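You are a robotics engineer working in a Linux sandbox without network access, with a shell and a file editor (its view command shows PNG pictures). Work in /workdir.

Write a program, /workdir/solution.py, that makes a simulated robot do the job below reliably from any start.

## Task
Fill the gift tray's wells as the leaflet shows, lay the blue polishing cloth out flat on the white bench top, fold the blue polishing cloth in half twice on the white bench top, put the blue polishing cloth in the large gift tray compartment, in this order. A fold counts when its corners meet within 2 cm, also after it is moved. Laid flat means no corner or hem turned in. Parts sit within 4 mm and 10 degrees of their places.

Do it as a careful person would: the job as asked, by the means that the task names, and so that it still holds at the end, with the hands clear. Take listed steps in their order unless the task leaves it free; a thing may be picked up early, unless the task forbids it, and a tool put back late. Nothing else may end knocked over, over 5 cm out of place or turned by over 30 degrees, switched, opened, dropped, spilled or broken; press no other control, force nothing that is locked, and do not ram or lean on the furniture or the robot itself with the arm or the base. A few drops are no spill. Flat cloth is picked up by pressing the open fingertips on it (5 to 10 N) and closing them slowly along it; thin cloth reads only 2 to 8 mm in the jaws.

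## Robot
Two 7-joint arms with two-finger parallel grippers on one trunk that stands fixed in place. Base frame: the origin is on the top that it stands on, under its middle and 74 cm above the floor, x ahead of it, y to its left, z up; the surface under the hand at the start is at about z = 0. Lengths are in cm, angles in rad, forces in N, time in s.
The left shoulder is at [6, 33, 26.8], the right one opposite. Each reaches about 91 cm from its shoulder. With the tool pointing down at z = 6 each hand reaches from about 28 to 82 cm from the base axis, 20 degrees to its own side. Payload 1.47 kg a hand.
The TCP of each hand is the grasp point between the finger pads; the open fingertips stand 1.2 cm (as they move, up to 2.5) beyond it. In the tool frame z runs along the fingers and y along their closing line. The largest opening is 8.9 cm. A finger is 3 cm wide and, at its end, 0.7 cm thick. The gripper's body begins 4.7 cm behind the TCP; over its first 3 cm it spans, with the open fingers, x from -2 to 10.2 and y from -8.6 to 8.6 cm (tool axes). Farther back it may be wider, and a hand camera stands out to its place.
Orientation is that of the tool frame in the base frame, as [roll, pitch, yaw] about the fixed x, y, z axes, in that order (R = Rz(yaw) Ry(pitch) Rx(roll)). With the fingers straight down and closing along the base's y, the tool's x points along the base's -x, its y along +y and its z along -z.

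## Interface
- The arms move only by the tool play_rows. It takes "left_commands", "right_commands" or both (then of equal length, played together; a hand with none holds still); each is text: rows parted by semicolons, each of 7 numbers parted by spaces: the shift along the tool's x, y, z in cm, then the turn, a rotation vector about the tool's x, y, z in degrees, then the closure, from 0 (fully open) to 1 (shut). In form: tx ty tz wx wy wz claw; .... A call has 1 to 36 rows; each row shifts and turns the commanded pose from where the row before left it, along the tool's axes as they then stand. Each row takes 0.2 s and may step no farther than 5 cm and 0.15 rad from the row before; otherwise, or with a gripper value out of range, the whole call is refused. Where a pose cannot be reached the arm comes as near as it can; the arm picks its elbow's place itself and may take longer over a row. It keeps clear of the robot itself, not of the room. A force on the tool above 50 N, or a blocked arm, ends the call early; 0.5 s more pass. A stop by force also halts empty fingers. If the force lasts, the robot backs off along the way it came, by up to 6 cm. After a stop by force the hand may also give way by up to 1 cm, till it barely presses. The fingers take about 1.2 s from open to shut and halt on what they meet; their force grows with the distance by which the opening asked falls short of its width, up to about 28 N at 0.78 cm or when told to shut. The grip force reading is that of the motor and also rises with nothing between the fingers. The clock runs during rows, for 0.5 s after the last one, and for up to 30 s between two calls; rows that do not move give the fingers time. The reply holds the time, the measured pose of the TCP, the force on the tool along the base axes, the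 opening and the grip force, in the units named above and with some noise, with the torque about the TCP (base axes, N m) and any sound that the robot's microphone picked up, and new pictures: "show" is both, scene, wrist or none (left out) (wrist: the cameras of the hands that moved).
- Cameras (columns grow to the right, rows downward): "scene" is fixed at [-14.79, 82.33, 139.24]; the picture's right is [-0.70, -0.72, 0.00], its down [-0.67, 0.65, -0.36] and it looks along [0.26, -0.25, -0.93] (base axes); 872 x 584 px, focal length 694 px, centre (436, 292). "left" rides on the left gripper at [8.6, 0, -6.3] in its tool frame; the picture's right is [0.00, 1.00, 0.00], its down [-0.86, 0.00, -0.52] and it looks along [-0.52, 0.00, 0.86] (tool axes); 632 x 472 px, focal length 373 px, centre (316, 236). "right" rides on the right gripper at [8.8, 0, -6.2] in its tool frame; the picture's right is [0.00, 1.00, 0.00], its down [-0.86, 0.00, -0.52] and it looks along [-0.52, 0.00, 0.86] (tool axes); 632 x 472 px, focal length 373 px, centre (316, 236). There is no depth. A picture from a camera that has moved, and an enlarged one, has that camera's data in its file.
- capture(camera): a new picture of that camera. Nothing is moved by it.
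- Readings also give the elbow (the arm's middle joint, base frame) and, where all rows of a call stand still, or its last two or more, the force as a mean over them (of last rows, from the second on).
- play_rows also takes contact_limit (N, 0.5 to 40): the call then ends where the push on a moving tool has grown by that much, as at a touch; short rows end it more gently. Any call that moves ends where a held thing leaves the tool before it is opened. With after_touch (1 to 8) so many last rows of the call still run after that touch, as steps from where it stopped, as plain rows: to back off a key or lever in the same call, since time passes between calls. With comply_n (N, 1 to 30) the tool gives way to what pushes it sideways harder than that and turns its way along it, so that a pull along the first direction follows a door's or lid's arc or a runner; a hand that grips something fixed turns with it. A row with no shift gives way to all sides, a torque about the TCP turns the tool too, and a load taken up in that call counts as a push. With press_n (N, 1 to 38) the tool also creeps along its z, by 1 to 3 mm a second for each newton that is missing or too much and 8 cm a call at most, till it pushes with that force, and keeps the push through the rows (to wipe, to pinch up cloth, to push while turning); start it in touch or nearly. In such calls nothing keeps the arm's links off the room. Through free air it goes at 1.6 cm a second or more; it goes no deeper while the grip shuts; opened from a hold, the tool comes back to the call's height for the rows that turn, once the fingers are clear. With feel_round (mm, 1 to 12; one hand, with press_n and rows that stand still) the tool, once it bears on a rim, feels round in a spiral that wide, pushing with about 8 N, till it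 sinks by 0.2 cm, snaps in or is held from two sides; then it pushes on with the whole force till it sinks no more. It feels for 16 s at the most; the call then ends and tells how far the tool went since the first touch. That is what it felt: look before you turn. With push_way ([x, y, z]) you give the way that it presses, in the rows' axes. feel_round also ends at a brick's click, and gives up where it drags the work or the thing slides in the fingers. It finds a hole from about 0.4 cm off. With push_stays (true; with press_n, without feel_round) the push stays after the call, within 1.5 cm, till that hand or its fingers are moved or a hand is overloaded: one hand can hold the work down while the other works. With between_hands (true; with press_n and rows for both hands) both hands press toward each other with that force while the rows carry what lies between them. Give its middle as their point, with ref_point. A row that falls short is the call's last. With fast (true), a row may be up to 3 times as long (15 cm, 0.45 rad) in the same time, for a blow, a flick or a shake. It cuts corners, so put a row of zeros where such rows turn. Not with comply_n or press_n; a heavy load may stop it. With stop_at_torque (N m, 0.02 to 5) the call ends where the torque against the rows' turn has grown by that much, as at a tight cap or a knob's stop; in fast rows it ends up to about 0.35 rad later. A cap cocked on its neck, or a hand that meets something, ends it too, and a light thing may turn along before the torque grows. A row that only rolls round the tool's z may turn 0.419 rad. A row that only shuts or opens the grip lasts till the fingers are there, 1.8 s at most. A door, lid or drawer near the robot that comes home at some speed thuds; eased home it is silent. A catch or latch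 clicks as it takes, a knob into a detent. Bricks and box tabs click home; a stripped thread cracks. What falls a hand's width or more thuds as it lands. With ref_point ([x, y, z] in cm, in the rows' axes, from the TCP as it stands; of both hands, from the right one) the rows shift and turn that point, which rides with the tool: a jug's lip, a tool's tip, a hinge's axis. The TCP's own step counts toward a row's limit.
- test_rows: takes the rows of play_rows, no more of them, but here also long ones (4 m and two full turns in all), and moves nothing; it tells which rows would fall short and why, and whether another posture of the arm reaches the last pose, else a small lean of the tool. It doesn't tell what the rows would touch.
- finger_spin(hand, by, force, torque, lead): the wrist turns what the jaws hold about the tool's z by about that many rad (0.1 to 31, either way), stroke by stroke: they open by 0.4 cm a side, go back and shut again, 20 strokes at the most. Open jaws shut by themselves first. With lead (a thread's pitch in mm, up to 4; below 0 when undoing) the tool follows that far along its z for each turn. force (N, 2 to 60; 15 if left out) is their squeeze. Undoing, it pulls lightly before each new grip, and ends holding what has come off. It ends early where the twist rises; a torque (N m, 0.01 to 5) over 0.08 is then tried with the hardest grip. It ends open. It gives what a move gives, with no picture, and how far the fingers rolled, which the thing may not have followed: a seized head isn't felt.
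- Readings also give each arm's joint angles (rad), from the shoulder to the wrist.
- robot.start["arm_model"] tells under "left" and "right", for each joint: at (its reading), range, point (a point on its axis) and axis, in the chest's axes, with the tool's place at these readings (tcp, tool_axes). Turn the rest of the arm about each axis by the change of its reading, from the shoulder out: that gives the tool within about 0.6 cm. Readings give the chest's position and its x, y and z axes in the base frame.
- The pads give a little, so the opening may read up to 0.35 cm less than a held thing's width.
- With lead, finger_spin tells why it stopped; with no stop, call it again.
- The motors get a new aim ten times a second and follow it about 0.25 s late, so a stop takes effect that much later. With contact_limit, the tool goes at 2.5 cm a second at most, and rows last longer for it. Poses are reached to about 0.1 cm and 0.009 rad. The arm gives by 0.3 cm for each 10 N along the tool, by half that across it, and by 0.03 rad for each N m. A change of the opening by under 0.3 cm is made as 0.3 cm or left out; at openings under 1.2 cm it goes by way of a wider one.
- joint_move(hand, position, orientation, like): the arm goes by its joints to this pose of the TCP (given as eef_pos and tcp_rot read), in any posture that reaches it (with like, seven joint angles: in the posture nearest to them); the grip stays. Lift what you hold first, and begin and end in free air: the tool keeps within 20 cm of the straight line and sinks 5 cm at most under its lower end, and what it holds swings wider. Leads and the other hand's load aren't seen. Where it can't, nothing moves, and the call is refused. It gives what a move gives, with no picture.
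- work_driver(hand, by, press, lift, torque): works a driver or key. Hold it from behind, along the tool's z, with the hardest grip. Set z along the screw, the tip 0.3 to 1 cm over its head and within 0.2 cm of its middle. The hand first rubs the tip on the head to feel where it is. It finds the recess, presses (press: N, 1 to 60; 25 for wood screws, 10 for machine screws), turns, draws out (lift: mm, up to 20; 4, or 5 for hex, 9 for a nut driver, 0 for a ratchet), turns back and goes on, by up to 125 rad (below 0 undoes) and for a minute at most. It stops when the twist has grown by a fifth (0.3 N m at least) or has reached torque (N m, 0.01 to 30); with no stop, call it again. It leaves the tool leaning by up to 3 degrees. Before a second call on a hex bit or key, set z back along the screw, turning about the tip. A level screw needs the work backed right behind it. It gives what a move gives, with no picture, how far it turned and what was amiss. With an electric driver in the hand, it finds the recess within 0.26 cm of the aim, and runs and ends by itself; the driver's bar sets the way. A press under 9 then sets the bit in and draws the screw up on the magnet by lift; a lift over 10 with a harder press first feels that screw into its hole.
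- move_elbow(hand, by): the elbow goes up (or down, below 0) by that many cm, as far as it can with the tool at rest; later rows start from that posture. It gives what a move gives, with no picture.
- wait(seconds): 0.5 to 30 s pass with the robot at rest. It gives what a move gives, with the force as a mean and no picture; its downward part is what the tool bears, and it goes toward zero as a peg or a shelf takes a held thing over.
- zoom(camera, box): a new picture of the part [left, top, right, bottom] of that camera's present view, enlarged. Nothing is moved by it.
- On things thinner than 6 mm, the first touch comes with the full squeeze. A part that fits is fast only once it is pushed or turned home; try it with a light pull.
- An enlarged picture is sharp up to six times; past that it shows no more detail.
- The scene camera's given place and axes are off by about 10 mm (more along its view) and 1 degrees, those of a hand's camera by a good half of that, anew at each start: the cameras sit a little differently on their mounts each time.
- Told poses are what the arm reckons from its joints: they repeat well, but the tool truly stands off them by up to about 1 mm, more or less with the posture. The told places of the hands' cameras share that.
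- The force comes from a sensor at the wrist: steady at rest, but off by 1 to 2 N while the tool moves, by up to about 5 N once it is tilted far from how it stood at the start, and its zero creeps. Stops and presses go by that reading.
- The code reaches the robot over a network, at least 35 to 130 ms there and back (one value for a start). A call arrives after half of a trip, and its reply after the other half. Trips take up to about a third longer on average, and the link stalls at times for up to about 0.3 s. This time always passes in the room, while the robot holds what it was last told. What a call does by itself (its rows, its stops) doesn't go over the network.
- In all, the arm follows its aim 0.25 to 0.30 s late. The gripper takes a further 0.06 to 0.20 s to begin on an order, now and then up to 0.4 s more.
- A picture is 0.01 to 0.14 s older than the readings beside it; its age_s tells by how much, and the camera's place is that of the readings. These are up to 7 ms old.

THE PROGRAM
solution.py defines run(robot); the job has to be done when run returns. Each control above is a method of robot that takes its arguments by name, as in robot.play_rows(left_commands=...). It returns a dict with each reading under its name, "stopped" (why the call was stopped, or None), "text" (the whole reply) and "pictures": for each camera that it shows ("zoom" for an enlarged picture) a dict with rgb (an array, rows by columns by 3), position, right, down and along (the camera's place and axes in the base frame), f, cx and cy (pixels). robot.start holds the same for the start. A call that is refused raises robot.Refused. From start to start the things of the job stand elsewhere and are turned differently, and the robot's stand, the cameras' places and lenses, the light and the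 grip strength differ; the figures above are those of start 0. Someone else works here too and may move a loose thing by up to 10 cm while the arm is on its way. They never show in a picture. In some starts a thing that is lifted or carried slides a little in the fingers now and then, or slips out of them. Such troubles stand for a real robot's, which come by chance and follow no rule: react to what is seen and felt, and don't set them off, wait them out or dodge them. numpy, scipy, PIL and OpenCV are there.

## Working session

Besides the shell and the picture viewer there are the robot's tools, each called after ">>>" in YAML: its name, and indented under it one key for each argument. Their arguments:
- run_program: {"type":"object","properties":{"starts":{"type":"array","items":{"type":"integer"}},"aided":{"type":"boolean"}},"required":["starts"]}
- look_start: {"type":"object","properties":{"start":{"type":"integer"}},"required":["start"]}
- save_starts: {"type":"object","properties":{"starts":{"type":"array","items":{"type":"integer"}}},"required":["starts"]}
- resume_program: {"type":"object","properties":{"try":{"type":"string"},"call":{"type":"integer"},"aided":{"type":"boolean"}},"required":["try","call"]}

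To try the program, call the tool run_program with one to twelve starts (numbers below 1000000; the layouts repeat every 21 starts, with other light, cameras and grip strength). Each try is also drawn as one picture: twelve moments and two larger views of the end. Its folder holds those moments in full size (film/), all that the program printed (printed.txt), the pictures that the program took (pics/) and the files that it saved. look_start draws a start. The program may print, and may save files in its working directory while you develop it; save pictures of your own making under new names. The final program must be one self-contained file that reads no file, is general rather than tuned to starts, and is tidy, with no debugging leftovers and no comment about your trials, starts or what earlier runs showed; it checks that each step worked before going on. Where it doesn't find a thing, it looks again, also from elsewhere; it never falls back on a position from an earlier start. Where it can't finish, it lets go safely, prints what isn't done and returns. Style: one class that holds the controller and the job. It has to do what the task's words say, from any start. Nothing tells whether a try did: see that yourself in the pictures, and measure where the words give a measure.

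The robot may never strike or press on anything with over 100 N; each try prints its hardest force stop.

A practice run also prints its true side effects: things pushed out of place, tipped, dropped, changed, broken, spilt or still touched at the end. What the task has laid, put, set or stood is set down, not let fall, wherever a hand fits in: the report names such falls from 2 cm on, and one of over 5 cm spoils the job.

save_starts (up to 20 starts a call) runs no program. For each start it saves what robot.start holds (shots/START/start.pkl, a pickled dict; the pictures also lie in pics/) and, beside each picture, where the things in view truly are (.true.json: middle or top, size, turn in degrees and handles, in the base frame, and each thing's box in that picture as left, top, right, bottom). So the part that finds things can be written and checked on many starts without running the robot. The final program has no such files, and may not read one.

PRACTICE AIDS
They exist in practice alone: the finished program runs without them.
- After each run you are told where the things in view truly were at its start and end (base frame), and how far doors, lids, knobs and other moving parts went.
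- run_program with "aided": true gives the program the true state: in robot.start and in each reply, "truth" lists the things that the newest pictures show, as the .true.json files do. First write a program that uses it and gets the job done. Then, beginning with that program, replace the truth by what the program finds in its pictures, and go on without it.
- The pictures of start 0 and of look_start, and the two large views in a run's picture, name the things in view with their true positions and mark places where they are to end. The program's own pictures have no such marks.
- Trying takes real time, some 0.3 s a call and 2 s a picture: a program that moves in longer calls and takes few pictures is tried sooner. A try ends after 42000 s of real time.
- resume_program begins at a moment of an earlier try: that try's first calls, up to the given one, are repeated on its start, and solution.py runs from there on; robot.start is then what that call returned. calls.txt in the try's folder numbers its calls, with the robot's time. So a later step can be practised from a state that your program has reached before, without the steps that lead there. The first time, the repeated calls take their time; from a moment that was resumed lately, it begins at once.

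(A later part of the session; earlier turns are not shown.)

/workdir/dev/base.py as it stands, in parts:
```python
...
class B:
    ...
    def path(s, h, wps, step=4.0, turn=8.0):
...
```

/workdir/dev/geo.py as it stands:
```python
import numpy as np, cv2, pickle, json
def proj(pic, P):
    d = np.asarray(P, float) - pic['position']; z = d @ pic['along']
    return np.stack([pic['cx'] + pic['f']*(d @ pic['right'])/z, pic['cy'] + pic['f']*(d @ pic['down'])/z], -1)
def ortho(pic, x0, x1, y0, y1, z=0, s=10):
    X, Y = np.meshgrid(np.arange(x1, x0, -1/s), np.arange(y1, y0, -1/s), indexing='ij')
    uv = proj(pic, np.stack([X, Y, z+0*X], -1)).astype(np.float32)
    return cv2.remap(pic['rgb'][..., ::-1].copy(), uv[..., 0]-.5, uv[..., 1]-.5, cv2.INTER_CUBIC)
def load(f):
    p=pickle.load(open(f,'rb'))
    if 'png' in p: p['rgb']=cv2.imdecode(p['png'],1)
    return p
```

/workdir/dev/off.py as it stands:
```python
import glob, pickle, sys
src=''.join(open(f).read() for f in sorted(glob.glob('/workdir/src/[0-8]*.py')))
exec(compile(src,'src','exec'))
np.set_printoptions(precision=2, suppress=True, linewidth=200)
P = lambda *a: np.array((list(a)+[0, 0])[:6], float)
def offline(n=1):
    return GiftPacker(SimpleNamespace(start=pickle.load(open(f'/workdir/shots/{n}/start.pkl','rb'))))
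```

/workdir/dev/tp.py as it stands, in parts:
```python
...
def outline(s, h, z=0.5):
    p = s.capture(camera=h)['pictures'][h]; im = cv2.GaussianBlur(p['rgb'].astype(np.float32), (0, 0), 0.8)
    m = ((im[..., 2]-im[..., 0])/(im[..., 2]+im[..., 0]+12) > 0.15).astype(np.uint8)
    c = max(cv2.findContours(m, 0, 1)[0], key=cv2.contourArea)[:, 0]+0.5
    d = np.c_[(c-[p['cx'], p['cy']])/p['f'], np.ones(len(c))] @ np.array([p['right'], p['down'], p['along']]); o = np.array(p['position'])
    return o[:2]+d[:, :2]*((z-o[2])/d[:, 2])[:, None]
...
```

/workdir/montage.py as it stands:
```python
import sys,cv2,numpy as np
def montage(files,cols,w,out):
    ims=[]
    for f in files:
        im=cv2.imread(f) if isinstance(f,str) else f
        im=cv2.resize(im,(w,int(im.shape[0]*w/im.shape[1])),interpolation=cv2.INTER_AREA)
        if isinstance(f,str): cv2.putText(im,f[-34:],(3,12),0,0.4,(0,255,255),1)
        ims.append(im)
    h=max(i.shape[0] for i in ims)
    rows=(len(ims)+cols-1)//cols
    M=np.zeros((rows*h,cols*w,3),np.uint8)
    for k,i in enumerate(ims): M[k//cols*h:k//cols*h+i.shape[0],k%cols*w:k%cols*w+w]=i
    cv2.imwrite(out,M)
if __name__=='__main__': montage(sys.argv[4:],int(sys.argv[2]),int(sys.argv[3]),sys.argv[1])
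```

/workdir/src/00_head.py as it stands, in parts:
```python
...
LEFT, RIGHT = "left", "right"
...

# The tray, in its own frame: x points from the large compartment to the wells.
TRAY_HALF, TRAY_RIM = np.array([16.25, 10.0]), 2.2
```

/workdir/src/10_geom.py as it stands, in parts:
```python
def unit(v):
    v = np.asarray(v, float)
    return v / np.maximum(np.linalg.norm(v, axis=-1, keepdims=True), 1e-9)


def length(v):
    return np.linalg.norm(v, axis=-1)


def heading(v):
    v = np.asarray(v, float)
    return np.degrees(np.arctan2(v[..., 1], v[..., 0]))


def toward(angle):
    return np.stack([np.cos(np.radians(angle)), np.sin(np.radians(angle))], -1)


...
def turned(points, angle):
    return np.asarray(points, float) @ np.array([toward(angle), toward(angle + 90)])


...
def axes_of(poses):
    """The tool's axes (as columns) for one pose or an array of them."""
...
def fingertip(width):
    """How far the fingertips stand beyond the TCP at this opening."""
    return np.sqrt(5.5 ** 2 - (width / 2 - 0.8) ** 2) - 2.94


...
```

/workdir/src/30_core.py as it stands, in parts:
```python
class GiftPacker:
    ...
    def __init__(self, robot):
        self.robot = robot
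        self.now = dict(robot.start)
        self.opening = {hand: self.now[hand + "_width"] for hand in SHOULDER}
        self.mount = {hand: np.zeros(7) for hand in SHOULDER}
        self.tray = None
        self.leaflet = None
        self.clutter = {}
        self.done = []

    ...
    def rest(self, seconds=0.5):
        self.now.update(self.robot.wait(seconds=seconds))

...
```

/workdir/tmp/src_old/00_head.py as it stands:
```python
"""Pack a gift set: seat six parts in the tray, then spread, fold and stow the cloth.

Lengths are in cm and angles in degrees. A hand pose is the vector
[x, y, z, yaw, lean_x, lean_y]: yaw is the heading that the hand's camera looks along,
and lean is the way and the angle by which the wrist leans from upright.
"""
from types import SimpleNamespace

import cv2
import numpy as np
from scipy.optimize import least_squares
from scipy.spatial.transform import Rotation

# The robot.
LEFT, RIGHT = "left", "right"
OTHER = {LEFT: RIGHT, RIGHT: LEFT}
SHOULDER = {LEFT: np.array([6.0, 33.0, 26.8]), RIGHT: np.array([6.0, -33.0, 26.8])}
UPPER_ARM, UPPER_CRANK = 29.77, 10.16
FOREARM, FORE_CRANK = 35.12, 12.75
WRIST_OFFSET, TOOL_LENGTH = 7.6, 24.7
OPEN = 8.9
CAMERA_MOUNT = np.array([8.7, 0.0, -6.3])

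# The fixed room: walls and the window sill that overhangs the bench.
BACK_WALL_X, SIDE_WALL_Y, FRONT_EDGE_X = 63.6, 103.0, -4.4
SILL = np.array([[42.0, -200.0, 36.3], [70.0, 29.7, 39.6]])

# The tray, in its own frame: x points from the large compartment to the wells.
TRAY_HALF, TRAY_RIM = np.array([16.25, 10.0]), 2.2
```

View /workdir/tmp/a.png

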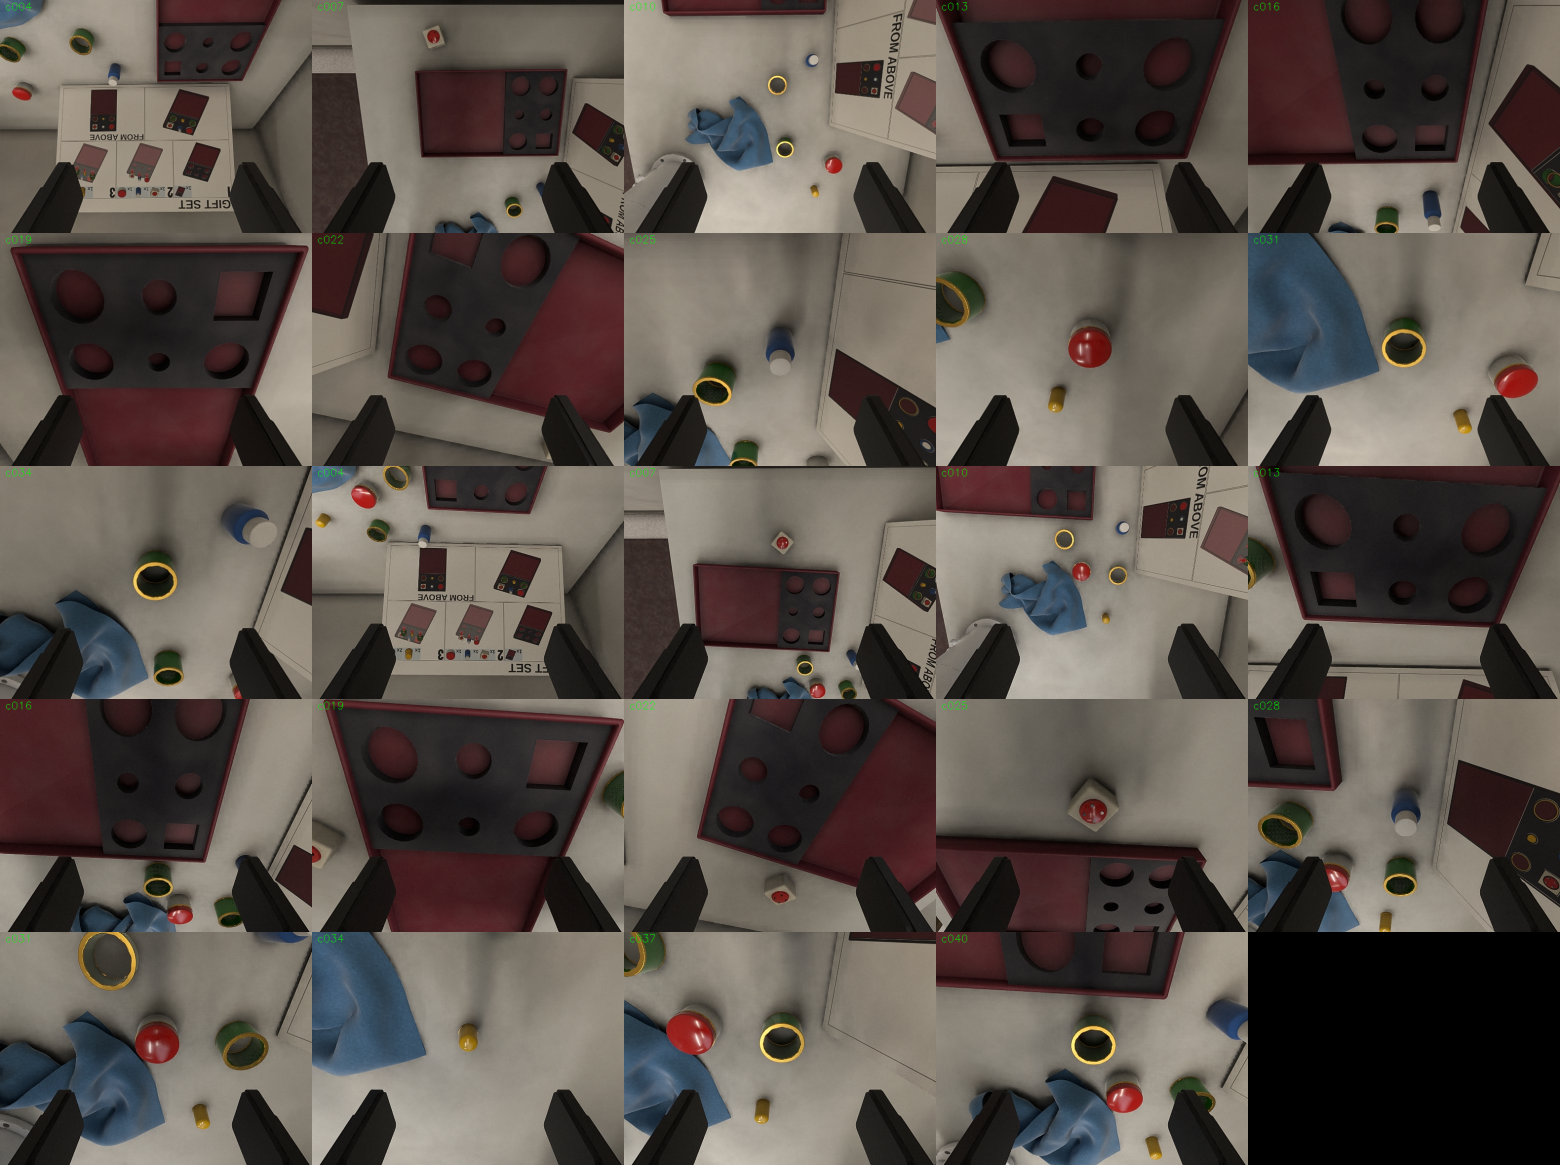

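```bash
cd /workdir && cat > tmp/w.py <<'E'
import sys; sys.path[:0]=['dev','.']
from geo import *; import glob; from montage import montage
np.set_printoptions(precision=2,suppress=True,linewidth=160)
S={}; ims=[]; crops=[]
for d in sorted(glob.glob('runs/043*')):
  for k,f in enumerate(sorted(glob.glob(d+'/c*.pkl'))):
    p=load(f); im=cv2.GaussianBlur(p['rgb'].astype(np.float32),(0,0),0.8)
    if k==0: v=im.min(2); w=np.median(im[v>np.percentile(v,60)],0); w/=w.mean()
    im/=w; R,G,B=im.transpose(2,0,1); F=np.dstack([(R-G)/(R+G+12),(G-B)/(G+B+12),(B-R)/(B+R+12),im.max(2)/np.percentile(im.min(2),90)])
    for t in p['truth']:
        n=t['name']
        if n=='leaflet' and k==0 and len(ims)<2:
            a=np.radians(t['yaw']+90); u=np.array([np.cos(a),np.sin(a),0]); l=np.array([-u[1],u[0],0]); o=np.array([*t['centre'][:2],0])-9.65*u
            s,y=np.meshgrid(np.arange(32,-2,-.1),np.arange(24,-24,-.1),indexing='ij')
            uv=proj(p,o+s[...,None]*(0.454*u+[0,0,.891])+y[...,None]*l).astype(np.float32); r=cv2.remap(p['rgb'][...,::-1].copy(),uv[...,0]-.5,uv[...,1]-.5,1)
            for yy in range(-20,21,5):
                for ss in range(0,31,5): cv2.circle(r,((24-yy)*10,(32-ss)*10),1,(0,255,0))
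            ims.append(r)
        if 'box' not in t or 'centre' not in t: continue
        x0,y0,x1,y1=t['box']; q=F[y0:y1,x0:x1].reshape(-1,4)
        sel={'pill pot':q[:,0]>.3,'brooch mount':q[:,0]>.3,'gift tray':q[:,0]>.15,'thimble':q[:,1]>.2,'napkin ring':(q[:,1]>.1)&(q[:,0]<-.05),'polish phial':q[:,2]>.2,'blue polishing cloth':q[:,2]>.15}.get(n)
        if sel is not None and sel.sum()>20 and y1<330 or (n=='gift tray' and sel.sum()>500): S.setdefault(n,[]).append(np.median(q[sel],0))
        if n=='brooch mount' and k>2 and y1<330 and x0>0 and y0>0 and x1<632:
            c=((x0+x1)/2,(y0+y1)/2); crops.append(cv2.resize(cv2.getRectSubPix(p['rgb'][...,::-1].copy(),(130,130),c),(240,240)))
for n,v in S.items(): print(n,len(v),*np.percentile(v,[2,50,98],axis=0))
montage(ims,2,480,'tmp/a.png'); a=cv2.imread('tmp/a.png'); montage(crops[:8],4,240,'tmp/b.png'); cv2.imwrite('tmp/a.png',np.vstack([a,cv2.imread('tmp/b.png')]))
E
python3 tmp/w.py
```

```text
Traceback (most recent call last):
  File "/workdir/tmp/w.py", line 26, in <module>
    montage(ims,2,480,'tmp/a.png'); a=cv2.imread('tmp/a.png'); montage(crops[:8],4,240,'tmp/b.png'); cv2.imwrite('tmp/a.png',np.vstack([a,cv2.imread('tmp/b.png')]))
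                                                               ~~~~~~~^^^^^^^^^^^^^^^^^^^^^^^^^^^^^
  File "/workdir/montage.py", line 9, in montage
    h=max(i.shape[0] for i in ims)
ValueError: max() iterable argument is empty
```

View /workdir/tmp/a.png

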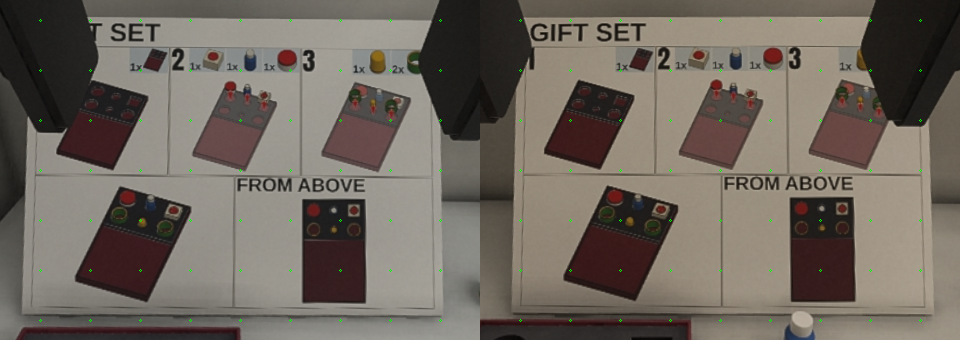

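```bash
cd /workdir && python3 - <<'E'
s=open('tmp/w.py').read()
s=s.replace("""        if 'box' not in t or 'centre' not in t: continue
        x0,y0,x1,y1=t['box'];""","""        if 'centre' not in t: continue
        sz=np.array(t.get('size',[10,10,2]))/2; uv=proj(p,np.array(t['centre'])+sz*np.array([[a,b,c] for a in(-1,1) for b in(-1,1) for c in(-1,1)]))
        x0,y0,x1,y1=np.clip(np.r_[uv.min(0),uv.max(0)],0,632).astype(int);""")
open('tmp/w.py','w').write(s)
E
python3 tmp/w.py; cp tmp/b.png tmp/a.png
```

```text
gift tray 134 [ 0.21 -0.08 -0.54  0.3 ] [ 0.29 -0.06 -0.23  0.45] [ 0.53  0.02 -0.16  0.99]
napkin ring 76 [-0.2   0.12 -0.07  0.2 ] [-0.13  0.17 -0.03  0.34] [-0.09  0.27 -0.01  0.46]
polish phial 52 [-0.2  -0.24  0.24  0.37] [-0.14 -0.2   0.32  0.5 ] [-0.09 -0.15  0.42  0.67]
blue polishing cloth 32 [-0.19 -0.16  0.29  0.57] [-0.18 -0.15  0.32  0.71] [-0.15 -0.14  0.34  0.98]
brooch mount 19 [ 0.48  0.01 -0.57  0.66] [ 0.52  0.02 -0.53  0.76] [ 0.55  0.03 -0.5   0.91]
thimble 14 [ 0.09  0.33 -0.56  0.61] [ 0.09  0.38 -0.46  0.74] [ 0.1   0.49 -0.41  0.97]
pill pot 29 [ 0.49 -0.   -0.6   0.67] [ 0.55  0.01 -0.56  0.83] [ 0.56  0.04 -0.49  1.08]
```

View /workdir/tmp/a.png

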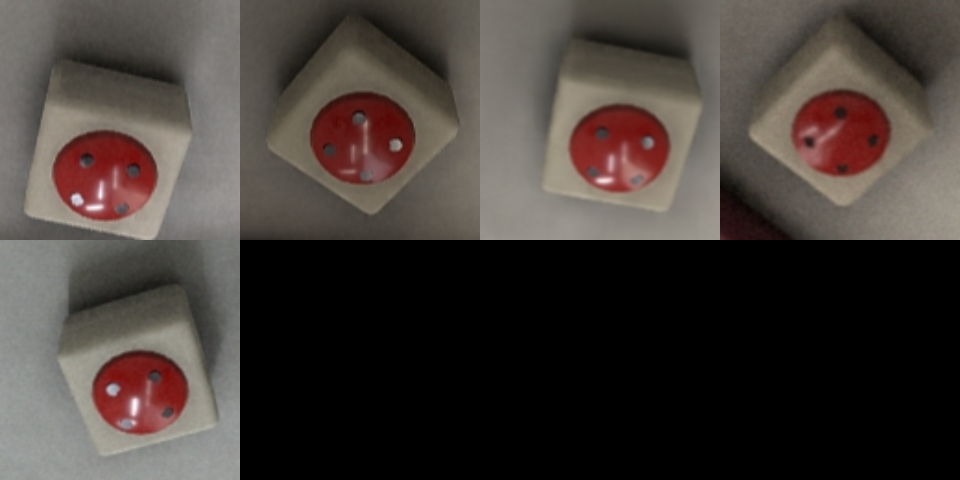

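```bash
cd /workdir && python3 - <<'E'
s=open('src/00_head.py').read()
s=s[:s.index('# The tray, in its own')]+'''# The leaflet's dark drawings, as [leftward, up its slope] from the middle of its foot.
LEAFLET_SLOPE = np.array([0.454, 0.0, 0.891])
LEAFLET_DRAWINGS = np.array([[[11.5, 12.9], [4.4, 11.0], [8.5, 1.5], [15.8, 4.0]],
                             [[-6.8, 11.7], [-13.1, 11.7], [-13.1, 1.3], [-6.8, 1.3]],
                             [[14.3, 24.2], [8.7, 22.8], [12.2, 14.6], [17.8, 16.2]]])

# The tray, in its own frame: x points from the large compartment to the wells.
TRAY_HALF, TRAY_RIM, FOAM_TOP, TRAY_FLOOR = np.array([16.25, 10.0]), 2.2, 1.7, 0.45
COMPARTMENT = np.array([-6.25, 0.0])

# The leaflet's plan in the order of its steps: the part, its well's middle and half its width.
WELLS = [SimpleNamespace(kind=kind, xy=np.array(xy), half=half) for kind, xy, half in [
    ("brooch", (12.7, -6.35), 1.925), ("phial", (12.7, 0.0), 1.425), ("pot", (12.7, 6.35), 2.125),
    ("thimble", (6.6, 0.0), 1.1), ("ring", (6.6, 6.35), 2.125), ("ring", (6.6, -6.35), 2.125)]]

# Each part's size, how high on it the fingertips go, and the [z, radius] outline of its coloured piece.
PARTS = {kind: SimpleNamespace(width=width, height=height, hold=hold, profile=np.array(profile))
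         for kind, width, height, hold, profile in [
    ("brooch", 3.6, 2.5, 1.4, [[2.1, 1.25], [2.4, 0.7]]),
    ("phial", 2.6, 5.2, 1.9, [[0.1, 1.3], [3.3, 1.3], [3.8, 1.0]]),
    ("pot", 4.0, 3.1, 1.95, [[2.4, 2.0], [3.0, 1.95]]),
    ("thimble", 2.0, 2.7, 1.4, [[0.0, 1.0], [2.2, 0.8], [2.65, 0.4]]),
    ("ring", 4.0, 2.8, 1.95, [[0.2, 1.95], [2.8, 2.0]])]}
'''
open('src/00_head.py','w').write(s)
E
cat > src/20_vis.py <<'E'


def camera_of(view, mount):
    """A hand camera's origin, axes and focal length, set right by how it sits on its mount."""
    axes = view.axes @ Rotation.from_rotvec(mount[3:6]).as_matrix()
    return view.origin + view.axes @ mount[:3], axes, view.focal * (1 + mount[6])


def to_pixels(view, points):
    origin, axes, focal = camera_of(view, view.mount)
    local = (points - origin) @ axes
    return view.centre + focal * local[..., :2] / np.maximum(local[..., 2:], 0.1)


def to_level(view, pixels, z, mount=None):
    """Where the pixels' rays pass the height z, or each of several heights."""
    origin, axes, focal = camera_of(view, view.mount if mount is None else mount)
    rays = np.c_[(pixels - view.centre) / focal, np.ones(len(pixels))] @ axes.T
    slopes = rays[:, :2] / np.minimum(rays[:, 2:], -0.05)
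    return origin[:2] + np.multiply.outer(z - origin[2], slopes)


def sample(view, image, points):
    """The image's values at a two-dimensional array of points; 0 out of view."""
    pixels = to_pixels(view, points).astype(np.float32) - 0.5
    return cv2.remap(image.astype(np.float32), np.clip(pixels, -9, 9999), None, cv2.INTER_LINEAR)


def at_height(xy, z):
    return np.concatenate([xy, np.broadcast_to(z, np.shape(xy)[:-1])[..., None]], -1)


def outlines(view, strength, level, count=48):
    """The outline, in pixels, of each patch that is stronger than the level and wholly in view."""
    fine = cv2.resize(strength * view.clear, None, fx=3, fy=3) > level
    inner = cv2.erode(view.clear.astype(np.uint8), np.ones((5, 5)), borderValue=0)
    for contour in cv2.findContours(fine.astype(np.uint8), cv2.RETR_LIST, cv2.CHAIN_APPROX_NONE)[0]:
        columns, rows = contour[:, 0].T // 3
        if cv2.contourArea(contour, oriented=True) < -400 and inner[rows, columns].all():
            yield (contour[np.linspace(0, len(contour), count, endpoint=False).astype(int), 0] + 0.5) / 3


def area(points):
    return cv2.contourArea(np.float32(points))


def best_match(images, points, weights, low, high):
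    """The [x, y, heading] at which a thing's weighted points best suit the views' images, and how well."""
    step = np.array([2.5, 2.5, 10.0])
    for _ in range(5):
        poses = np.stack(np.meshgrid(*map(np.arange, low, high + step / 2, step)), -1).reshape(-1, 3)
        flat = poses[:, None, :2] + points[:, :1] * toward(poses[:, 2:]) + points[:, 1:2] * toward(poses[:, 2:] + 90)
        seen = sum(sample(view, image, at_height(flat, points[:, 2])) for view, image in images)
        scores = np.clip(seen, -1, 1).reshape(len(poses), -1) @ weights.ravel() / abs(weights).sum()
        best, step = poses[scores.argmax()], step / 2
        low, high = best - 3 * step, best + 3 * step
    return poses[scores > scores.max() - 1e-3].mean(0), scores.max()


def border(corners, shift):
    """Points along a polygon's sides, shifted outward."""
    ends = np.roll(corners, 1, 0)
    normals = unit(turned(ends - corners, 90))
    normals *= np.sign(((corners - corners.mean(0)) * normals).sum(1))[:, None]
    return (np.linspace(corners, ends, 8)[1:-1] + shift * normals).reshape(-1, 2)


def darkness(view):
    return np.where(view.light < 0.33, 1.0, -1.0) * view.clear


def find_leaflet(views):
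    shifts = (-2.2, -0.7, 0.7, 2.2)
    face = np.vstack([border(drawing, shift) for shift in shifts for drawing in LEAFLET_DRAWINGS])
    points = face[:, :1] * [0, 1, 0] + face[:, 1:] * LEAFLET_SLOPE
    weights = np.repeat(-np.sign(shifts), len(points) // len(shifts))
    pose, score = best_match([(view, darkness(view)) for view in views], points, weights, [28, 30, -30], [56, 95, 30])
    return pose if score > 0.5 else None


def find_tray(views):
    """Roughly where the tray is: a dark oblong on the white top, red at the compartment's end."""
    shifts = (-2.5, -0.8, 1.2, 3.0)
    flat = np.vstack([border(TRAY_HALF * [[1, 1], [1, -1], [-1, -1], [-1, 1]], shift) for shift in shifts])
    dark = np.repeat(-np.sign(shifts), len(flat) // len(shifts))
    weights = np.c_[dark, (dark > 0) * np.sign(3.0 - flat[:, 0]) / 2]
    images = [(view, np.dstack([darkness(view), np.sign(view.red - 0.15) * view.clear])) for view in views]
    pose, score = best_match(images, at_height(flat, FOAM_TOP), weights, [8, 40, -90], [45, 95, 90])
    return pose if score > 0.5 else None


def well_sightings(views, tray):
    """Pair the red floors that the views show with the wells of a tray that lies about there."""
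    sightings = []
    for view in views:
        for pixels in outlines(view, view.red, 0.11):
            local = turned(to_level(view, pixels, 1.0) - tray[:2], -tray[2])
            for well in WELLS:
                if length(local.mean(0) - well.xy) < 1.6 and 1.3 < area(local) / well.half ** 2 < 4.2:
                    if sample(view, view.red, at_height(to_level(view, pixels, 1.0).mean(0), 1.0)[None, None]) < 0.42:
                        sightings.append((view, well, pixels))
    return sightings


def well_errors(sightings, tray, mount=None):
    """How far each sighted outline lies from its well's rim or, where that hides nothing, its foot."""
    errors = []
    for view, well, pixels in sightings:
        local = turned(to_level(view, pixels, np.array([TRAY_FLOOR, FOAM_TOP]), mount) - tray[:2], -tray[2]) - well.xy
        errors.append((abs(local).max(-1) if well.kind == "brooch" else length(local)).max(0) - well.half)
    return np.concatenate(errors)


def part_colour(view, kind):
    """How strongly each pixel has this part's colour, and the strength at which the part begins."""
    if kind in ("brooch", "pot"):
        return view.red, 0.36
    if kind == "phial":
        return np.minimum(view.blue, 4 * (view.red - view.yellow) + 0.1), 0.14
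    if kind == "thimble":
        return np.minimum(view.yellow, 4 * view.red + 0.2), 0.18
    return np.maximum(view.yellow / 2, np.minimum(view.yellow, -1.5 * view.red)), 0.085


def fit_part(view, kind, pixels, floor):
    """Fit an upright part to an outline. Gives its place, and by how much it differs from the outline."""
    profile = PARTS[kind].profile
    levels = np.vstack([np.linspace(a, b, 9) for a, b in zip(profile, profile[1:])])
    passes = to_level(view, pixels, floor + levels[:, 0])
    fit = least_squares(lambda xy: (length(passes - xy) - levels[:, 1:]).min(0), passes.mean((0, 1)),
                        loss="cauchy", f_scale=0.05)
    return fit.x, np.median(abs(fit.fun))


def brooch_heading(view, xy, floor):
    """The heading of the brooch's sides, from the four studs on its dome, which face its corners."""
    angles = np.arange(0.0, 360.0, 5.0)
    rings = xy + np.multiply.outer(np.linspace(0.65, 0.95, 4), toward(angles))
    wave = sample(view, view.red, at_height(rings, floor + 2.42)).mean(0) @ toward(4 * angles)
    return heading(wave) / 4
E
cat > src/40_look.py <<'E'

    # ------------------------------------------------------------------ seeing

    def view_of(self, hand, picture):
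        """A picture's camera, its colour contrasts and the pixels that the fingers leave clear."""
        image = cv2.GaussianBlur(picture["rgb"].astype(np.float32), (0, 0), 0.8)
        grey = image.min(2)
        white = self.white.setdefault(hand, np.median(image[grey > np.percentile(grey, 60)], 0))
        r, g, b = (image * white.mean() / white).transpose(2, 0, 1)
        view = SimpleNamespace(
            origin=np.array(picture["position"]), axes=np.array([picture[key] for key in ("right", "down", "along")]).T,
            focal=picture["f"], centre=np.array([picture["cx"], picture["cy"]]), mount=self.mount[hand],
            red=(r - g) / (r + g + 12), yellow=(g - b) / (g + b + 12), blue=(b - r) / (b + r + 12),
            light=g / np.percentile(grey, 85))
        pose, half, tip = self.pose(hand), self.width(hand) / 2, fingertip(self.width(hand))
        fingers = np.zeros(grey.shape, np.uint8)
        for side in (-1, 1):
            box = [[x, side * (half + y), tip - z] for x in (-1.7, 1.7) for y, z in [(-0.3, -0.3), (1.2, -0.3), (-0.3, 7), (3.5, 6)]]
            corners = to_pixels(view, pose[:3] + box @ axes_of(pose).T)
            cv2.fillConvexPoly(fingers, cv2.convexHull(corners.astype(np.int32)), 1)
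        view.clear = fingers == 0
        return view

    def look(self, hand):
        self.rest()
        return self.view_of(hand, self.robot.capture(camera=hand)["pictures"][hand])

    def calibrate(self, views):
        """Find how the left camera sits on its mount, and the tray, from the wells seen from all sides."""
        sightings = well_sightings(views, self.tray)
        if len({id(view) for view, _, _ in sightings}) < 4:
            return False
        fit = least_squares(lambda x: np.r_[well_errors(sightings, x[:3], x[3:]), 0.05 * x[3:]],
                            np.r_[self.tray, self.mount[LEFT]], loss="soft_l1", f_scale=0.04, x_scale="jac")
        if np.percentile(abs(fit.fun), 80) > 0.1:
            return False
        self.tray, self.mount[LEFT][:] = fit.x[:3], fit.x[3:]
        return True
E
sed -i 's/        self.tray = None/        self.white = {}\n        self.tray = None/' src/30_core.py
cat >> dev/off.py <<'E'
sys.path[:0]=['/workdir/dev','/workdir']
from geo import load
from montage import montage
def vload(j, f):
    p = load(f); j.now.update(p['st']); v = j.view_of(p['cam'], p); v.truth = p['truth']; v.rgb = p['rgb']; v.file = f; v.p = p; return v
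KIND = {'brooch mount':'brooch','polish phial':'phial','pill pot':'pot','thimble':'thimble','napkin ring':'ring'}
E
cat > tmp/w.py <<'E'
exec(open('dev/off.py').read()); import time
out={}
for d in sorted(glob.glob('runs/043*')):
    j=offline(); V=[vload(j,f) for f in sorted(glob.glob(d+'/c*.pkl'))]; T={t['name']:t for v in V for t in v.truth}
    t0=time.time(); L=find_leaflet(V[:3]); j.tray=find_tray(V[:3]); t=T['leaflet']; a=t['yaw']+90; tt=np.r_[T['gift tray']['centre'][:2],T['gift tray']['yaw']+90]
    e=j.tray-tt; t1=time.time(); n=len(well_sightings(V[:7],j.tray)); ok=j.calibrate(V[:7])
    print(d[-7:],L-np.r_[t['centre'][:2]-9.65*toward(a),a],e,n,ok,j.tray-tt,j.mount[LEFT]*[1,1,1,57,57,57,100],round(t1-t0,1),round(time.time()-t1,1)); out[d]=(j.tray,j.mount[LEFT])
pickle.dump(out,open('tmp/cal.pkl','wb'))
im=V[3].rgb[...,::-1].copy(); im[~V[3].clear]+=np.uint8([0,50,0]); cv2.imwrite('tmp/a.png',im)
E
python3 tmp/w.py
```

```text
_start0 [0.49 0.06 1.12] [ 0.37 -0.14 -0.44] 33 True [0.01 0.05 0.03] [ 0.09  0.1   0.28  0.33 -0.88 -0.18 -0.61] 0.5 0.3
start10 [ 0.33 -0.56  1.5 ] [ 0.13 -0.3   2.12] 33 True [ 0.05 -0.07 -0.95] [-0.09 -0.09  0.22  0.57  0.03  0.53  0.65] 0.4 0.3
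start11 [-0.24 -0.64 -1.12] [-0.59 -0.31 -0.88] 28 True [-0.04  0.01  0.04] [ 0.66 -0.11  0.25  0.58  0.2   0.56 -0.45] 0.4 0.3
start14 [ 0.42 -0.5  -2.5 ] [ 0.13 -0.16 -0.81] 34 True [ 0.11 -0.    0.14] [ 0.35 -0.68  0.26  0.6   0.05 -0.54  0.25] 0.3 0.2
start16 [0.16 0.24 1.38] [-0.33 -0.03  1.12] 32 True [-0.07 -0.08 -0.37] [-0.11  0.08  0.38  0.16 -0.23  0.18  0.49] 0.4 0.3
start17 [0.52 0.26 0.38] [-0.36 -0.44  0.5 ] 32 True [ 0.06 -0.07  0.1 ] [-0.34 -0.22  0.63  0.53 -0.14  0.3   0.19] 0.4 0.4
start18 [ 0.56 -0.02  2.75] [ 0.49  0.15 -0.88] 31 True [-0.02 -0.05 -0.09] [-0.38 -0.19 -0.27  0.02 -0.35  0.22  0.65] 0.5 0.3
_start2 [ 0.16 -0.35  1.12] [-0.11  0.52 -0.31] 30 False [-0.11  0.52 -0.31] [0. 0. 0. 0. 0. 0. 0.] 0.4 0.2
_start3 [-0.19  0.39 -0.47] [-0.14  0.46  0.75] 33 True [0.03 0.01 0.23] [-0.08 -0.02  0.16 -0.89 -0.29 -0.17 -0.16] 0.4 0.2
_start4 [0.36 0.32 0.5 ] [ 0.06  0.04 -0.88] 30 True [-0.08 -0.06  0.23] [-0.1  -0.28  0.19 -0.1   0.11  0.03  0.32] 0.4 0.2
_start6 [ 0.41 -0.15  3.12] [ 1.1   0.14 -0.75] 24 False [ 1.1   0.14 -0.75] [0. 0. 0. 0. 0. 0. 0.] 0.4 0.2
_start9 [0.29 0.02 3.  ] [ 0.66 -0.72  0.62] 31 True [-0.02 -0.07 -0.05] [-0.71  0.27 -0.82  0.65  0.13  0.35  0.2 ] 0.4 0.2
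```

```bash
cd /workdir && cat > tmp/w2.py <<'E'
exec(open('dev/off.py').read()); import time
ims=[]
for d in ['runs/043_start2','runs/043_start6','runs/043_start10']:
    j=offline(); V=[vload(j,f) for f in sorted(glob.glob(d+'/c*.pkl'))]; print(j.white)
    for v in (V[3],V[5]):
        im=cv2.cvtColor(np.clip(v.red*500+60,0,255).astype(np.uint8),cv2.COLOR_GRAY2BGR)
        for o in outlines(v,v.red,0.11):
            for q in o: im[int(q[1]),int(q[0])]=(0,255,0)
        ims.append(im[:340])
montage(ims,2,632,'tmp/a.png')
E
python3 tmp/w2.py
```

```text
{'left': array([155.81, 146.79, 135.96], dtype=float32)}
{'left': array([149.02, 148.48, 142.93], dtype=float32)}
{'left': array([154.05, 143.94, 128.26], dtype=float32)}
```

View /workdir/tmp/a.png

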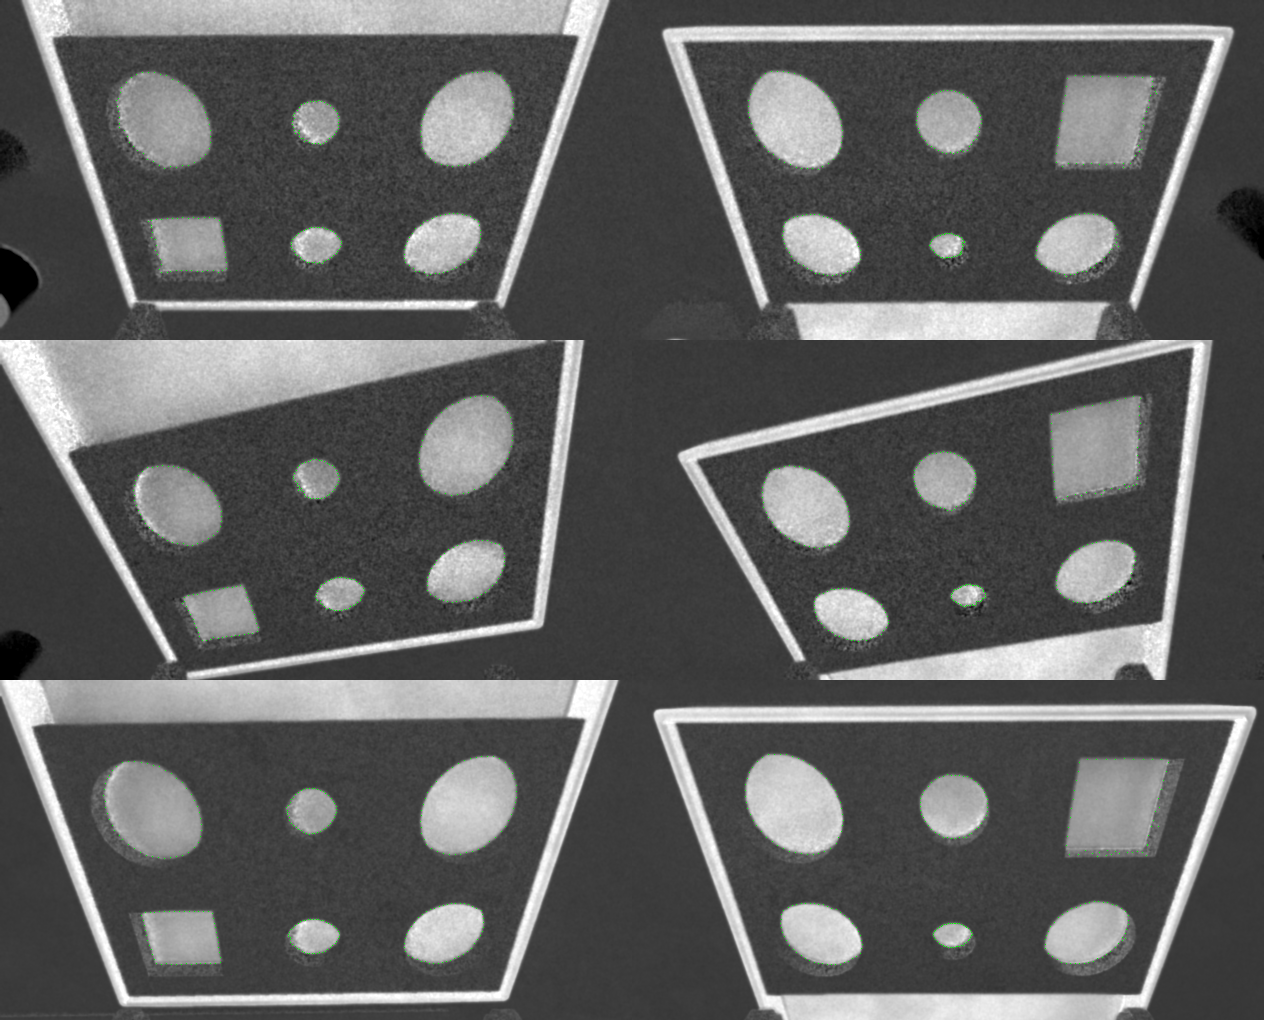

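```bash
cd /workdir && python3 - <<'E'
s=open('src/40_look.py').read()
s=s.replace("red=(r - g) / (r + g + 12), yellow=(g - b) / (g + b + 12), blue=(b - r) / (b + r + 12),\n            light=","red=contrast(r, g), yellow=contrast(g, b), blue=contrast(b, r), light=")
open('src/40_look.py','w').write(s)
s=open('src/20_vis.py').read()
s=s.replace("\n\ndef camera_of",'''

def contrast(a, b):
    """How far one colour channel outweighs another, damped in the dark."""
    return (a - b) / np.maximum(a + b + 12, 70)


def camera_of''',1)
open('src/20_vis.py','w').write(s)
E
python3 tmp/w.py | cut -c1-8,45-; cat > tmp/w2.py <<'E'
exec(open('dev/off.py').read()); cal=pickle.load(open('tmp/cal.pkl','rb')); X=[]
for d,(tray,mount) in cal.items():
    j=offline(); j.mount[LEFT][:]=mount; V=[vload(j,f) for f in sorted(glob.glob(d+'/c*.pkl'))[:7]]; S=well_sightings(V,tray)
    def res(x):
        global TRAY_FLOOR, FOAM_TOP
        for k,w in enumerate(WELLS): w.xy=x[10+2*k:12+2*k]; w.half=x[22+k]
        FOAM_TOP=x[28]; TRAY_FLOOR=0.45
        return np.r_[well_errors(S,x[:3],x[3:10]),0.05*x[3:10],(x[10:22]-x0[10:22])*0.3]
    if not X: g0=np.r_[np.ravel([w.xy for w in WELLS]),[w.half for w in WELLS],1.7]
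    x0=np.r_[tray,mount,g0]; f=least_squares(res,x0,loss='soft_l1',f_scale=0.04,x_scale='jac'); X.append(np.r_[f.x[3:],np.percentile(abs(f.fun),80)])
np.set_printoptions(precision=3); print(np.mean(X,0)); print(np.std(X,0))
E
python3 tmp/w2.py
```

```text
_start0  32 True [0.03 0.04 0.2 ] [ 0.09  0.08  0.17  0.19 -0.85 -0.31 -0.42] 0.6 0.3
start10 38] 32 True [ 0.07 -0.1  -0.66] [-0.09 -0.16  0.17  0.26  0.08  0.28  0.4 ] 0.4 0.4
start11 81] 22 True [-0.03  0.03  0.07] [ 0.67 -0.1   0.11  0.51  0.2   0.55 -0.38] 0.4 0.2
start14 81] 33 True [0.11 0.02 0.13] [ 0.34 -0.67  0.21  0.53  0.07 -0.51  0.04] 0.5 0.4
start16  31 True [-0.07 -0.07 -0.36] [-0.11  0.08  0.33  0.05 -0.23  0.18  0.22] 0.4 0.4
start17  30 False [-0.36 -0.44  0.5 ] [0. 0. 0. 0. 0. 0. 0.] 0.4 0.4
start18 88] 29 True [-0.01 -0.03 -0.12] [-0.39 -0.18 -0.31 -0.04 -0.32  0.24  0.43] 0.4 0.3
_start2 25] 28 True [ 0.02  0.04 -0.18] [-0.01  0.24 -0.56 -0.17 -0.05  0.13 -0.01] 0.5 0.3
_start3 12] 32 True [0.05 0.01 0.41] [-0.09  0.    0.01 -0.94 -0.21 -0.31  0.24] 0.4 0.3
_start4  28 True [-0.07 -0.06  0.28] [-0.09 -0.29  0.16 -0.21  0.09  0.    0.  ] 0.4 0.3
_start6 75] 23 False [ 1.1   0.14 -0.75] [0. 0. 0. 0. 0. 0. 0.] 0.5 0.3
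_start9  27 True [-0.   -0.04 -0.06] [-0.73  0.28 -0.91  0.6   0.16  0.42  0.08] 0.4 0.2
[-0.099 -0.108 -0.057  0.002 -0.003  0.001 -0.002 12.751 -6.414 12.7    0.021 12.67   6.423  6.594  0.013  6.557  6.38   6.631 -6.432  1.871  1.337  2.083  0.976  2.083  2.082  1.542  0.059]
[0.385 0.255 0.496 0.007 0.006 0.006 0.005 0.03  0.022 0.013 0.011 0.014 0.033 0.012 0.016 0.031 0.022 0.017 0.036 0.014 0.014 0.014 0.02  0.01  0.009 0.083 0.008]
```

```bash
cd /workdir && python3 - <<'E'
s=open('src/40_look.py').read()
s=s.replace("""        fit = least_squares(lambda x: np.r_[well_errors(sightings, x[:3], x[3:]), 0.05 * x[3:]],
                            np.r_[self.tray, self.mount[LEFT]], loss="soft_l1", f_scale=0.04, x_scale="jac")
""","""        fit = robust_fit(lambda x: np.r_[well_errors(sightings, x[:3], x[3:]), 0.05 * x[3:]], np.r_[self.tray, np.zeros(7)])
""")
open('src/40_look.py','w').write(s)
s=open('src/20_vis.py').read()
s=s.replace("Rotation.from_rotvec(mount[3:6])","Rotation.from_rotvec(mount[3:6], degrees=True)").replace("(1 + mount[6])","(1 + mount[6] / 100)")
s=s.replace("def best_match",'''def robust_fit(errors, guess):
    """Least squares that stray points can't pull aside."""
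    change = np.zeros(len(guess))
    for scale in (0.5, 0.05):
        fit = least_squares(lambda x: errors(guess + x), change, loss="cauchy", f_scale=scale, max_nfev=40)
        change = fit.x
    return SimpleNamespace(x=guess + change, fun=fit.fun)


def best_match''',1)
s=s.replace("""least_squares(lambda xy: (length(passes - xy) - levels[:, 1:]).min(0), passes.mean((0, 1)),
                        loss="cauchy", f_scale=0.05)""","robust_fit(lambda xy: (length(passes - xy) - levels[:, 1:]).min(0), passes.mean((0, 1)))")
open('src/20_vis.py','w').write(s)
E
sed -i 's/6\.35/6.4/g' src/00_head.py; sed -i "s/f=least_squares(res,x0,loss='soft_l1',f_scale=0.04,x_scale='jac')/f=robust_fit(res,x0)/" tmp/w2.py; sed -i 's/\*\[1,1,1,57,57,57,100\]//' tmp/w.py
python3 tmp/w.py | cut -c1-8,45-;python3 tmp/w2.py
```

```text
_start0  32 True [0.02 0.05 0.11] [ 0.13  0.09  0.12  0.17 -0.97 -0.28 -0.62] 0.5 0.5
start10 38] 32 True [ 0.06 -0.09 -0.81] [-0.04 -0.15  0.13  0.26 -0.07  0.36  0.12] 0.4 0.4
start11 81] 23 True [-0.03  0.02  0.07] [ 0.71 -0.09  0.08  0.49  0.1   0.55 -0.55] 0.4 0.4
start14 81] 33 True [0.11 0.02 0.09] [ 0.35 -0.67  0.07  0.51  0.04 -0.5   0.37] 0.4 0.6
start16  31 True [-0.07 -0.08 -0.37] [-0.1   0.09  0.18  0.03 -0.25  0.16  0.59] 0.4 0.5
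start17  30 True [ 0.06 -0.08  0.16] [-0.36 -0.22  0.48  0.39 -0.07  0.24  0.2 ] 0.4 0.4
start18 88] 29 True [-0.01 -0.02 -0.15] [-0.38 -0.17 -0.44 -0.06 -0.35  0.24  0.73] 0.4 0.4
_start2 25] 28 True [ 0.02  0.05 -0.25] [ 0.03  0.25 -0.62 -0.19 -0.13  0.14 -0.13] 0.4 0.3
_start3 12] 32 True [0.05 0.02 0.29] [-0.06  0.01 -0.05 -0.96 -0.32 -0.25  0.1 ] 0.3 0.4
_start4  28 True [-0.08 -0.04  0.15] [-0.04 -0.28  0.1  -0.23 -0.05  0.07 -0.15] 0.4 0.3
_start6 75] 23 False [ 1.1   0.14 -0.75] [0. 0. 0. 0. 0. 0. 0.] 0.4 0.3
_start9  27 True [-0.   -0.05 -0.05] [-0.71  0.28 -1.06  0.55  0.15  0.36  0.45] 0.4 0.3
[-0.085 -0.115 -0.069  0.1   -0.188  0.072 -0.196 12.747 -6.411 12.701  0.017 12.675  6.427  6.593  0.001  6.56   6.392  6.625 -6.426  1.877  1.349  2.088  0.999  2.086  2.086  1.551  0.056]
[0.388 0.254 0.5   0.416 0.351 0.315 0.584 0.03  0.016 0.011 0.011 0.012 0.033 0.01  0.016 0.03  0.023 0.013 0.033 0.014 0.012 0.013 0.02  0.01  0.009 0.079 0.007]
```

```bash
cd /workdir && sed -i 's/2.2, 1.7, 0.45/2.2, 1.55, 0.45/; s/1\.925)/1.88)/; s/1\.425)/1.35)/; s/2\.125)/2.09)/g; s/0.0), 1\.1)/0.0), 1.0)/' src/00_head.py && cat > tmp/w3.py <<'E'
exec(open('dev/off.py').read())
for d in ['runs/043_start6','runs/043_start10','runs/043_start0']:
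    j=offline(); V=[vload(j,f) for f in sorted(glob.glob(d+'/c*.pkl'))[:7]]; tray=find_tray(V[:3]); S=well_sightings(V,tray)
    f=robust_fit(lambda x: np.r_[well_errors(S, x[:3], x[3:]), 0.05 * x[3:]], np.r_[tray, np.zeros(7)]); print(f.x,np.percentile(abs(f.fun),80))
    for v in V:
        s=[x for x in S if x[0] is v]
        if not s: continue
        g=robust_fit(lambda x: well_errors(s,x,f.x[3:]),f.x[:3]); m=lambda t: np.r_[t[:2]+9.6*toward(t[2]),t[2]]
        print(v.file[-8:],m(g.x)-m(f.x),np.array([np.percentile(abs(well_errors([x],g.x,f.x[3:])),80) for x in s]))
E
python3 tmp/w3.py
```

```text
[14.36 67.22 12.15 -0.66 -0.36 -1.05 -0.05  0.15 -0.43  0.46] 0.08667206934440208
c004.pkl [ 0.04 -0.04  0.44] [0.06 0.06]
c007.pkl [ 0.01 -0.   -0.02] [0.12 0.16 0.11 0.25 0.08 0.08]
c010.pkl [ 0.01  0.02 -0.08] [0.05 0.05 0.05 0.04]
c013.pkl [-0.01  0.    0.03] [0.04 0.12 0.06 0.06 0.22 0.02]
c016.pkl [-0.04 -0.03 -0.3 ] [0.11 0.1  0.16 0.05]
c019.pkl [ 0.21 -0.05 -1.75] [0.02]
[24.96 80.23  0.16 -0.04 -0.16  0.27  0.31 -0.08  0.4  -0.22] 0.05408423092497651
c004.pkl [-0.   -0.01  0.02] [0.05 0.06 0.04 0.04 0.05 0.05]
c007.pkl [ 0.   -0.01  0.06] [0.06 0.04 0.09 0.07 0.04 0.04]
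c013.pkl [0.   0.02 0.07] [0.17 0.03 0.12 0.24 0.06 0.02]
c016.pkl [-0.02 -0.02  0.28] [0.06 0.1  0.2 ]
c019.pkl [ 0.    0.01 -0.14] [0.07 0.02 0.03 0.03 0.03 0.03]
c022.pkl [-0.   -0.    0.02] [0.03 0.02 0.05 0.04 0.04]
[23.12 80.38  1.99  0.13  0.08  0.28  0.23 -1.02 -0.19 -1.06] 0.06559330698126065
c004.pkl [ 0.02 -0.   -0.06] [0.06 0.06 0.05 0.04 0.06 0.04]
c007.pkl [0.01 0.06 0.18] [0.11 0.07 0.18 0.08 0.07 0.07]
c013.pkl [-0.   -0.    0.05] [0.18 0.04 0.09 0.32 0.07 0.03]
c016.pkl [-0.01 -0.01  0.12] [0.08 0.09 0.19]
c019.pkl [-0.01  0.   -0.05] [0.04 0.03 0.03 0.02 0.02 0.03]
c022.pkl [ 0.   -0.02 -0.01] [0.02 0.03 0.04 0.02 0.02]
```

```bash
cd /workdir && sed -i 's/well.xy) < 1.6/well.xy) < 2.8/' src/20_vis.py && cat > tmp/w3.py <<'E'
exec(open('dev/off.py').read())
for damp,add in ((12,12),(30,8),(40,8),(50,8),(30,2),(40,2)):
  def contrast(a,b): return (a-b)/np.maximum(a+b+add,damp)
  R=[]
  for d in sorted(glob.glob('runs/043*')):
    j=offline(); V=[vload(j,f) for f in sorted(glob.glob(d+'/c*.pkl'))[:7]]; t=[t for v in V for t in v.truth if t['name']=='gift tray'][0]; tray=np.r_[t['centre'][:2],t['yaw']+90]; S=well_sightings(V,tray)
    f=robust_fit(lambda x: np.r_[well_errors(S, x[:3], x[3:10])-x[10], 0.05 * x[3:10]], np.r_[tray, np.zeros(8)]); R.append([*np.percentile(abs(f.fun),[50,80,95]),len(S),f.x[10],f.x[9],*(f.x[:3]-tray)])
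  np.set_printoptions(precision=3); print(damp,add,np.mean(R,0),np.max(R,0)[:3],np.std(R,0)[4:])
E
python3 tmp/w3.py
```

```text
12 12 [ 0.03   0.07   0.147 32.     0.026  0.192  0.001 -0.021 -0.078] [0.036 0.081 0.176] [0.006 0.701 0.055 0.045 0.333]
30 8 [ 0.03   0.07   0.155 32.     0.028  0.292  0.003 -0.017 -0.065] [0.034 0.08  0.184] [0.006 0.671 0.055 0.045 0.316]
40 8 [ 0.029  0.064  0.14  32.     0.023  0.238  0.004 -0.01  -0.073] [0.033 0.072 0.174] [0.006 0.578 0.055 0.045 0.318]
50 8 [ 0.028  0.061  0.133 31.917  0.016  0.129  0.006 -0.005 -0.074] [0.031 0.069 0.168] [0.006 0.537 0.056 0.047 0.308]
30 2 [ 0.03   0.069  0.158 32.     0.036  0.408  0.004 -0.016 -0.06 ] [0.035 0.081 0.192] [0.006 0.599 0.055 0.045 0.302]
40 2 [ 0.028  0.062  0.135 32.     0.03   0.314  0.005 -0.008 -0.069] [0.032 0.072 0.167] [0.006 0.536 0.055 0.046 0.309]
```

```bash
cd /workdir && cat > tmp/w3.py <<'E'
exec(open('dev/off.py').read()); ims=[]
for d in ['runs/043_start10']:
    j=offline(); V=[vload(j,f) for f in sorted(glob.glob(d+'/c*.pkl'))[:7]]; j.tray=find_tray(V[:3]); j.calibrate(V)
    for v,w,px in well_sightings(V[3:4],j.tray):
        c=np.round(px.mean(0)); im=cv2.resize(cv2.getRectSubPix(v.rgb[...,::-1].copy(),(140,140),tuple(c-.5)),None,fx=3,fy=3,interpolation=cv2.INTER_CUBIC); im=np.clip(im*2.5,0,255).astype(np.uint8)
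        for q in px: cv2.circle(im,tuple(((q-c+70)*3).astype(int)),1,(0,255,0))
        for z,col in ((0.45,(255,255,0)),(1.55,(0,255,255))):
            u=toward(np.arange(0,360,6.)); u=u/abs(u).max(1)[:,None] if w.kind=='brooch' else u
            for q in to_pixels(v,at_height(j.tray[:2]+turned(w.xy+w.half*u,j.tray[2]),z)): cv2.circle(im,tuple(((q-c+70)*3).astype(int)),0,col)
        ims.append(im)
montage(ims,3,420,'tmp/a.png')
E
python3 tmp/w3.py
```

```text
(no output)
```

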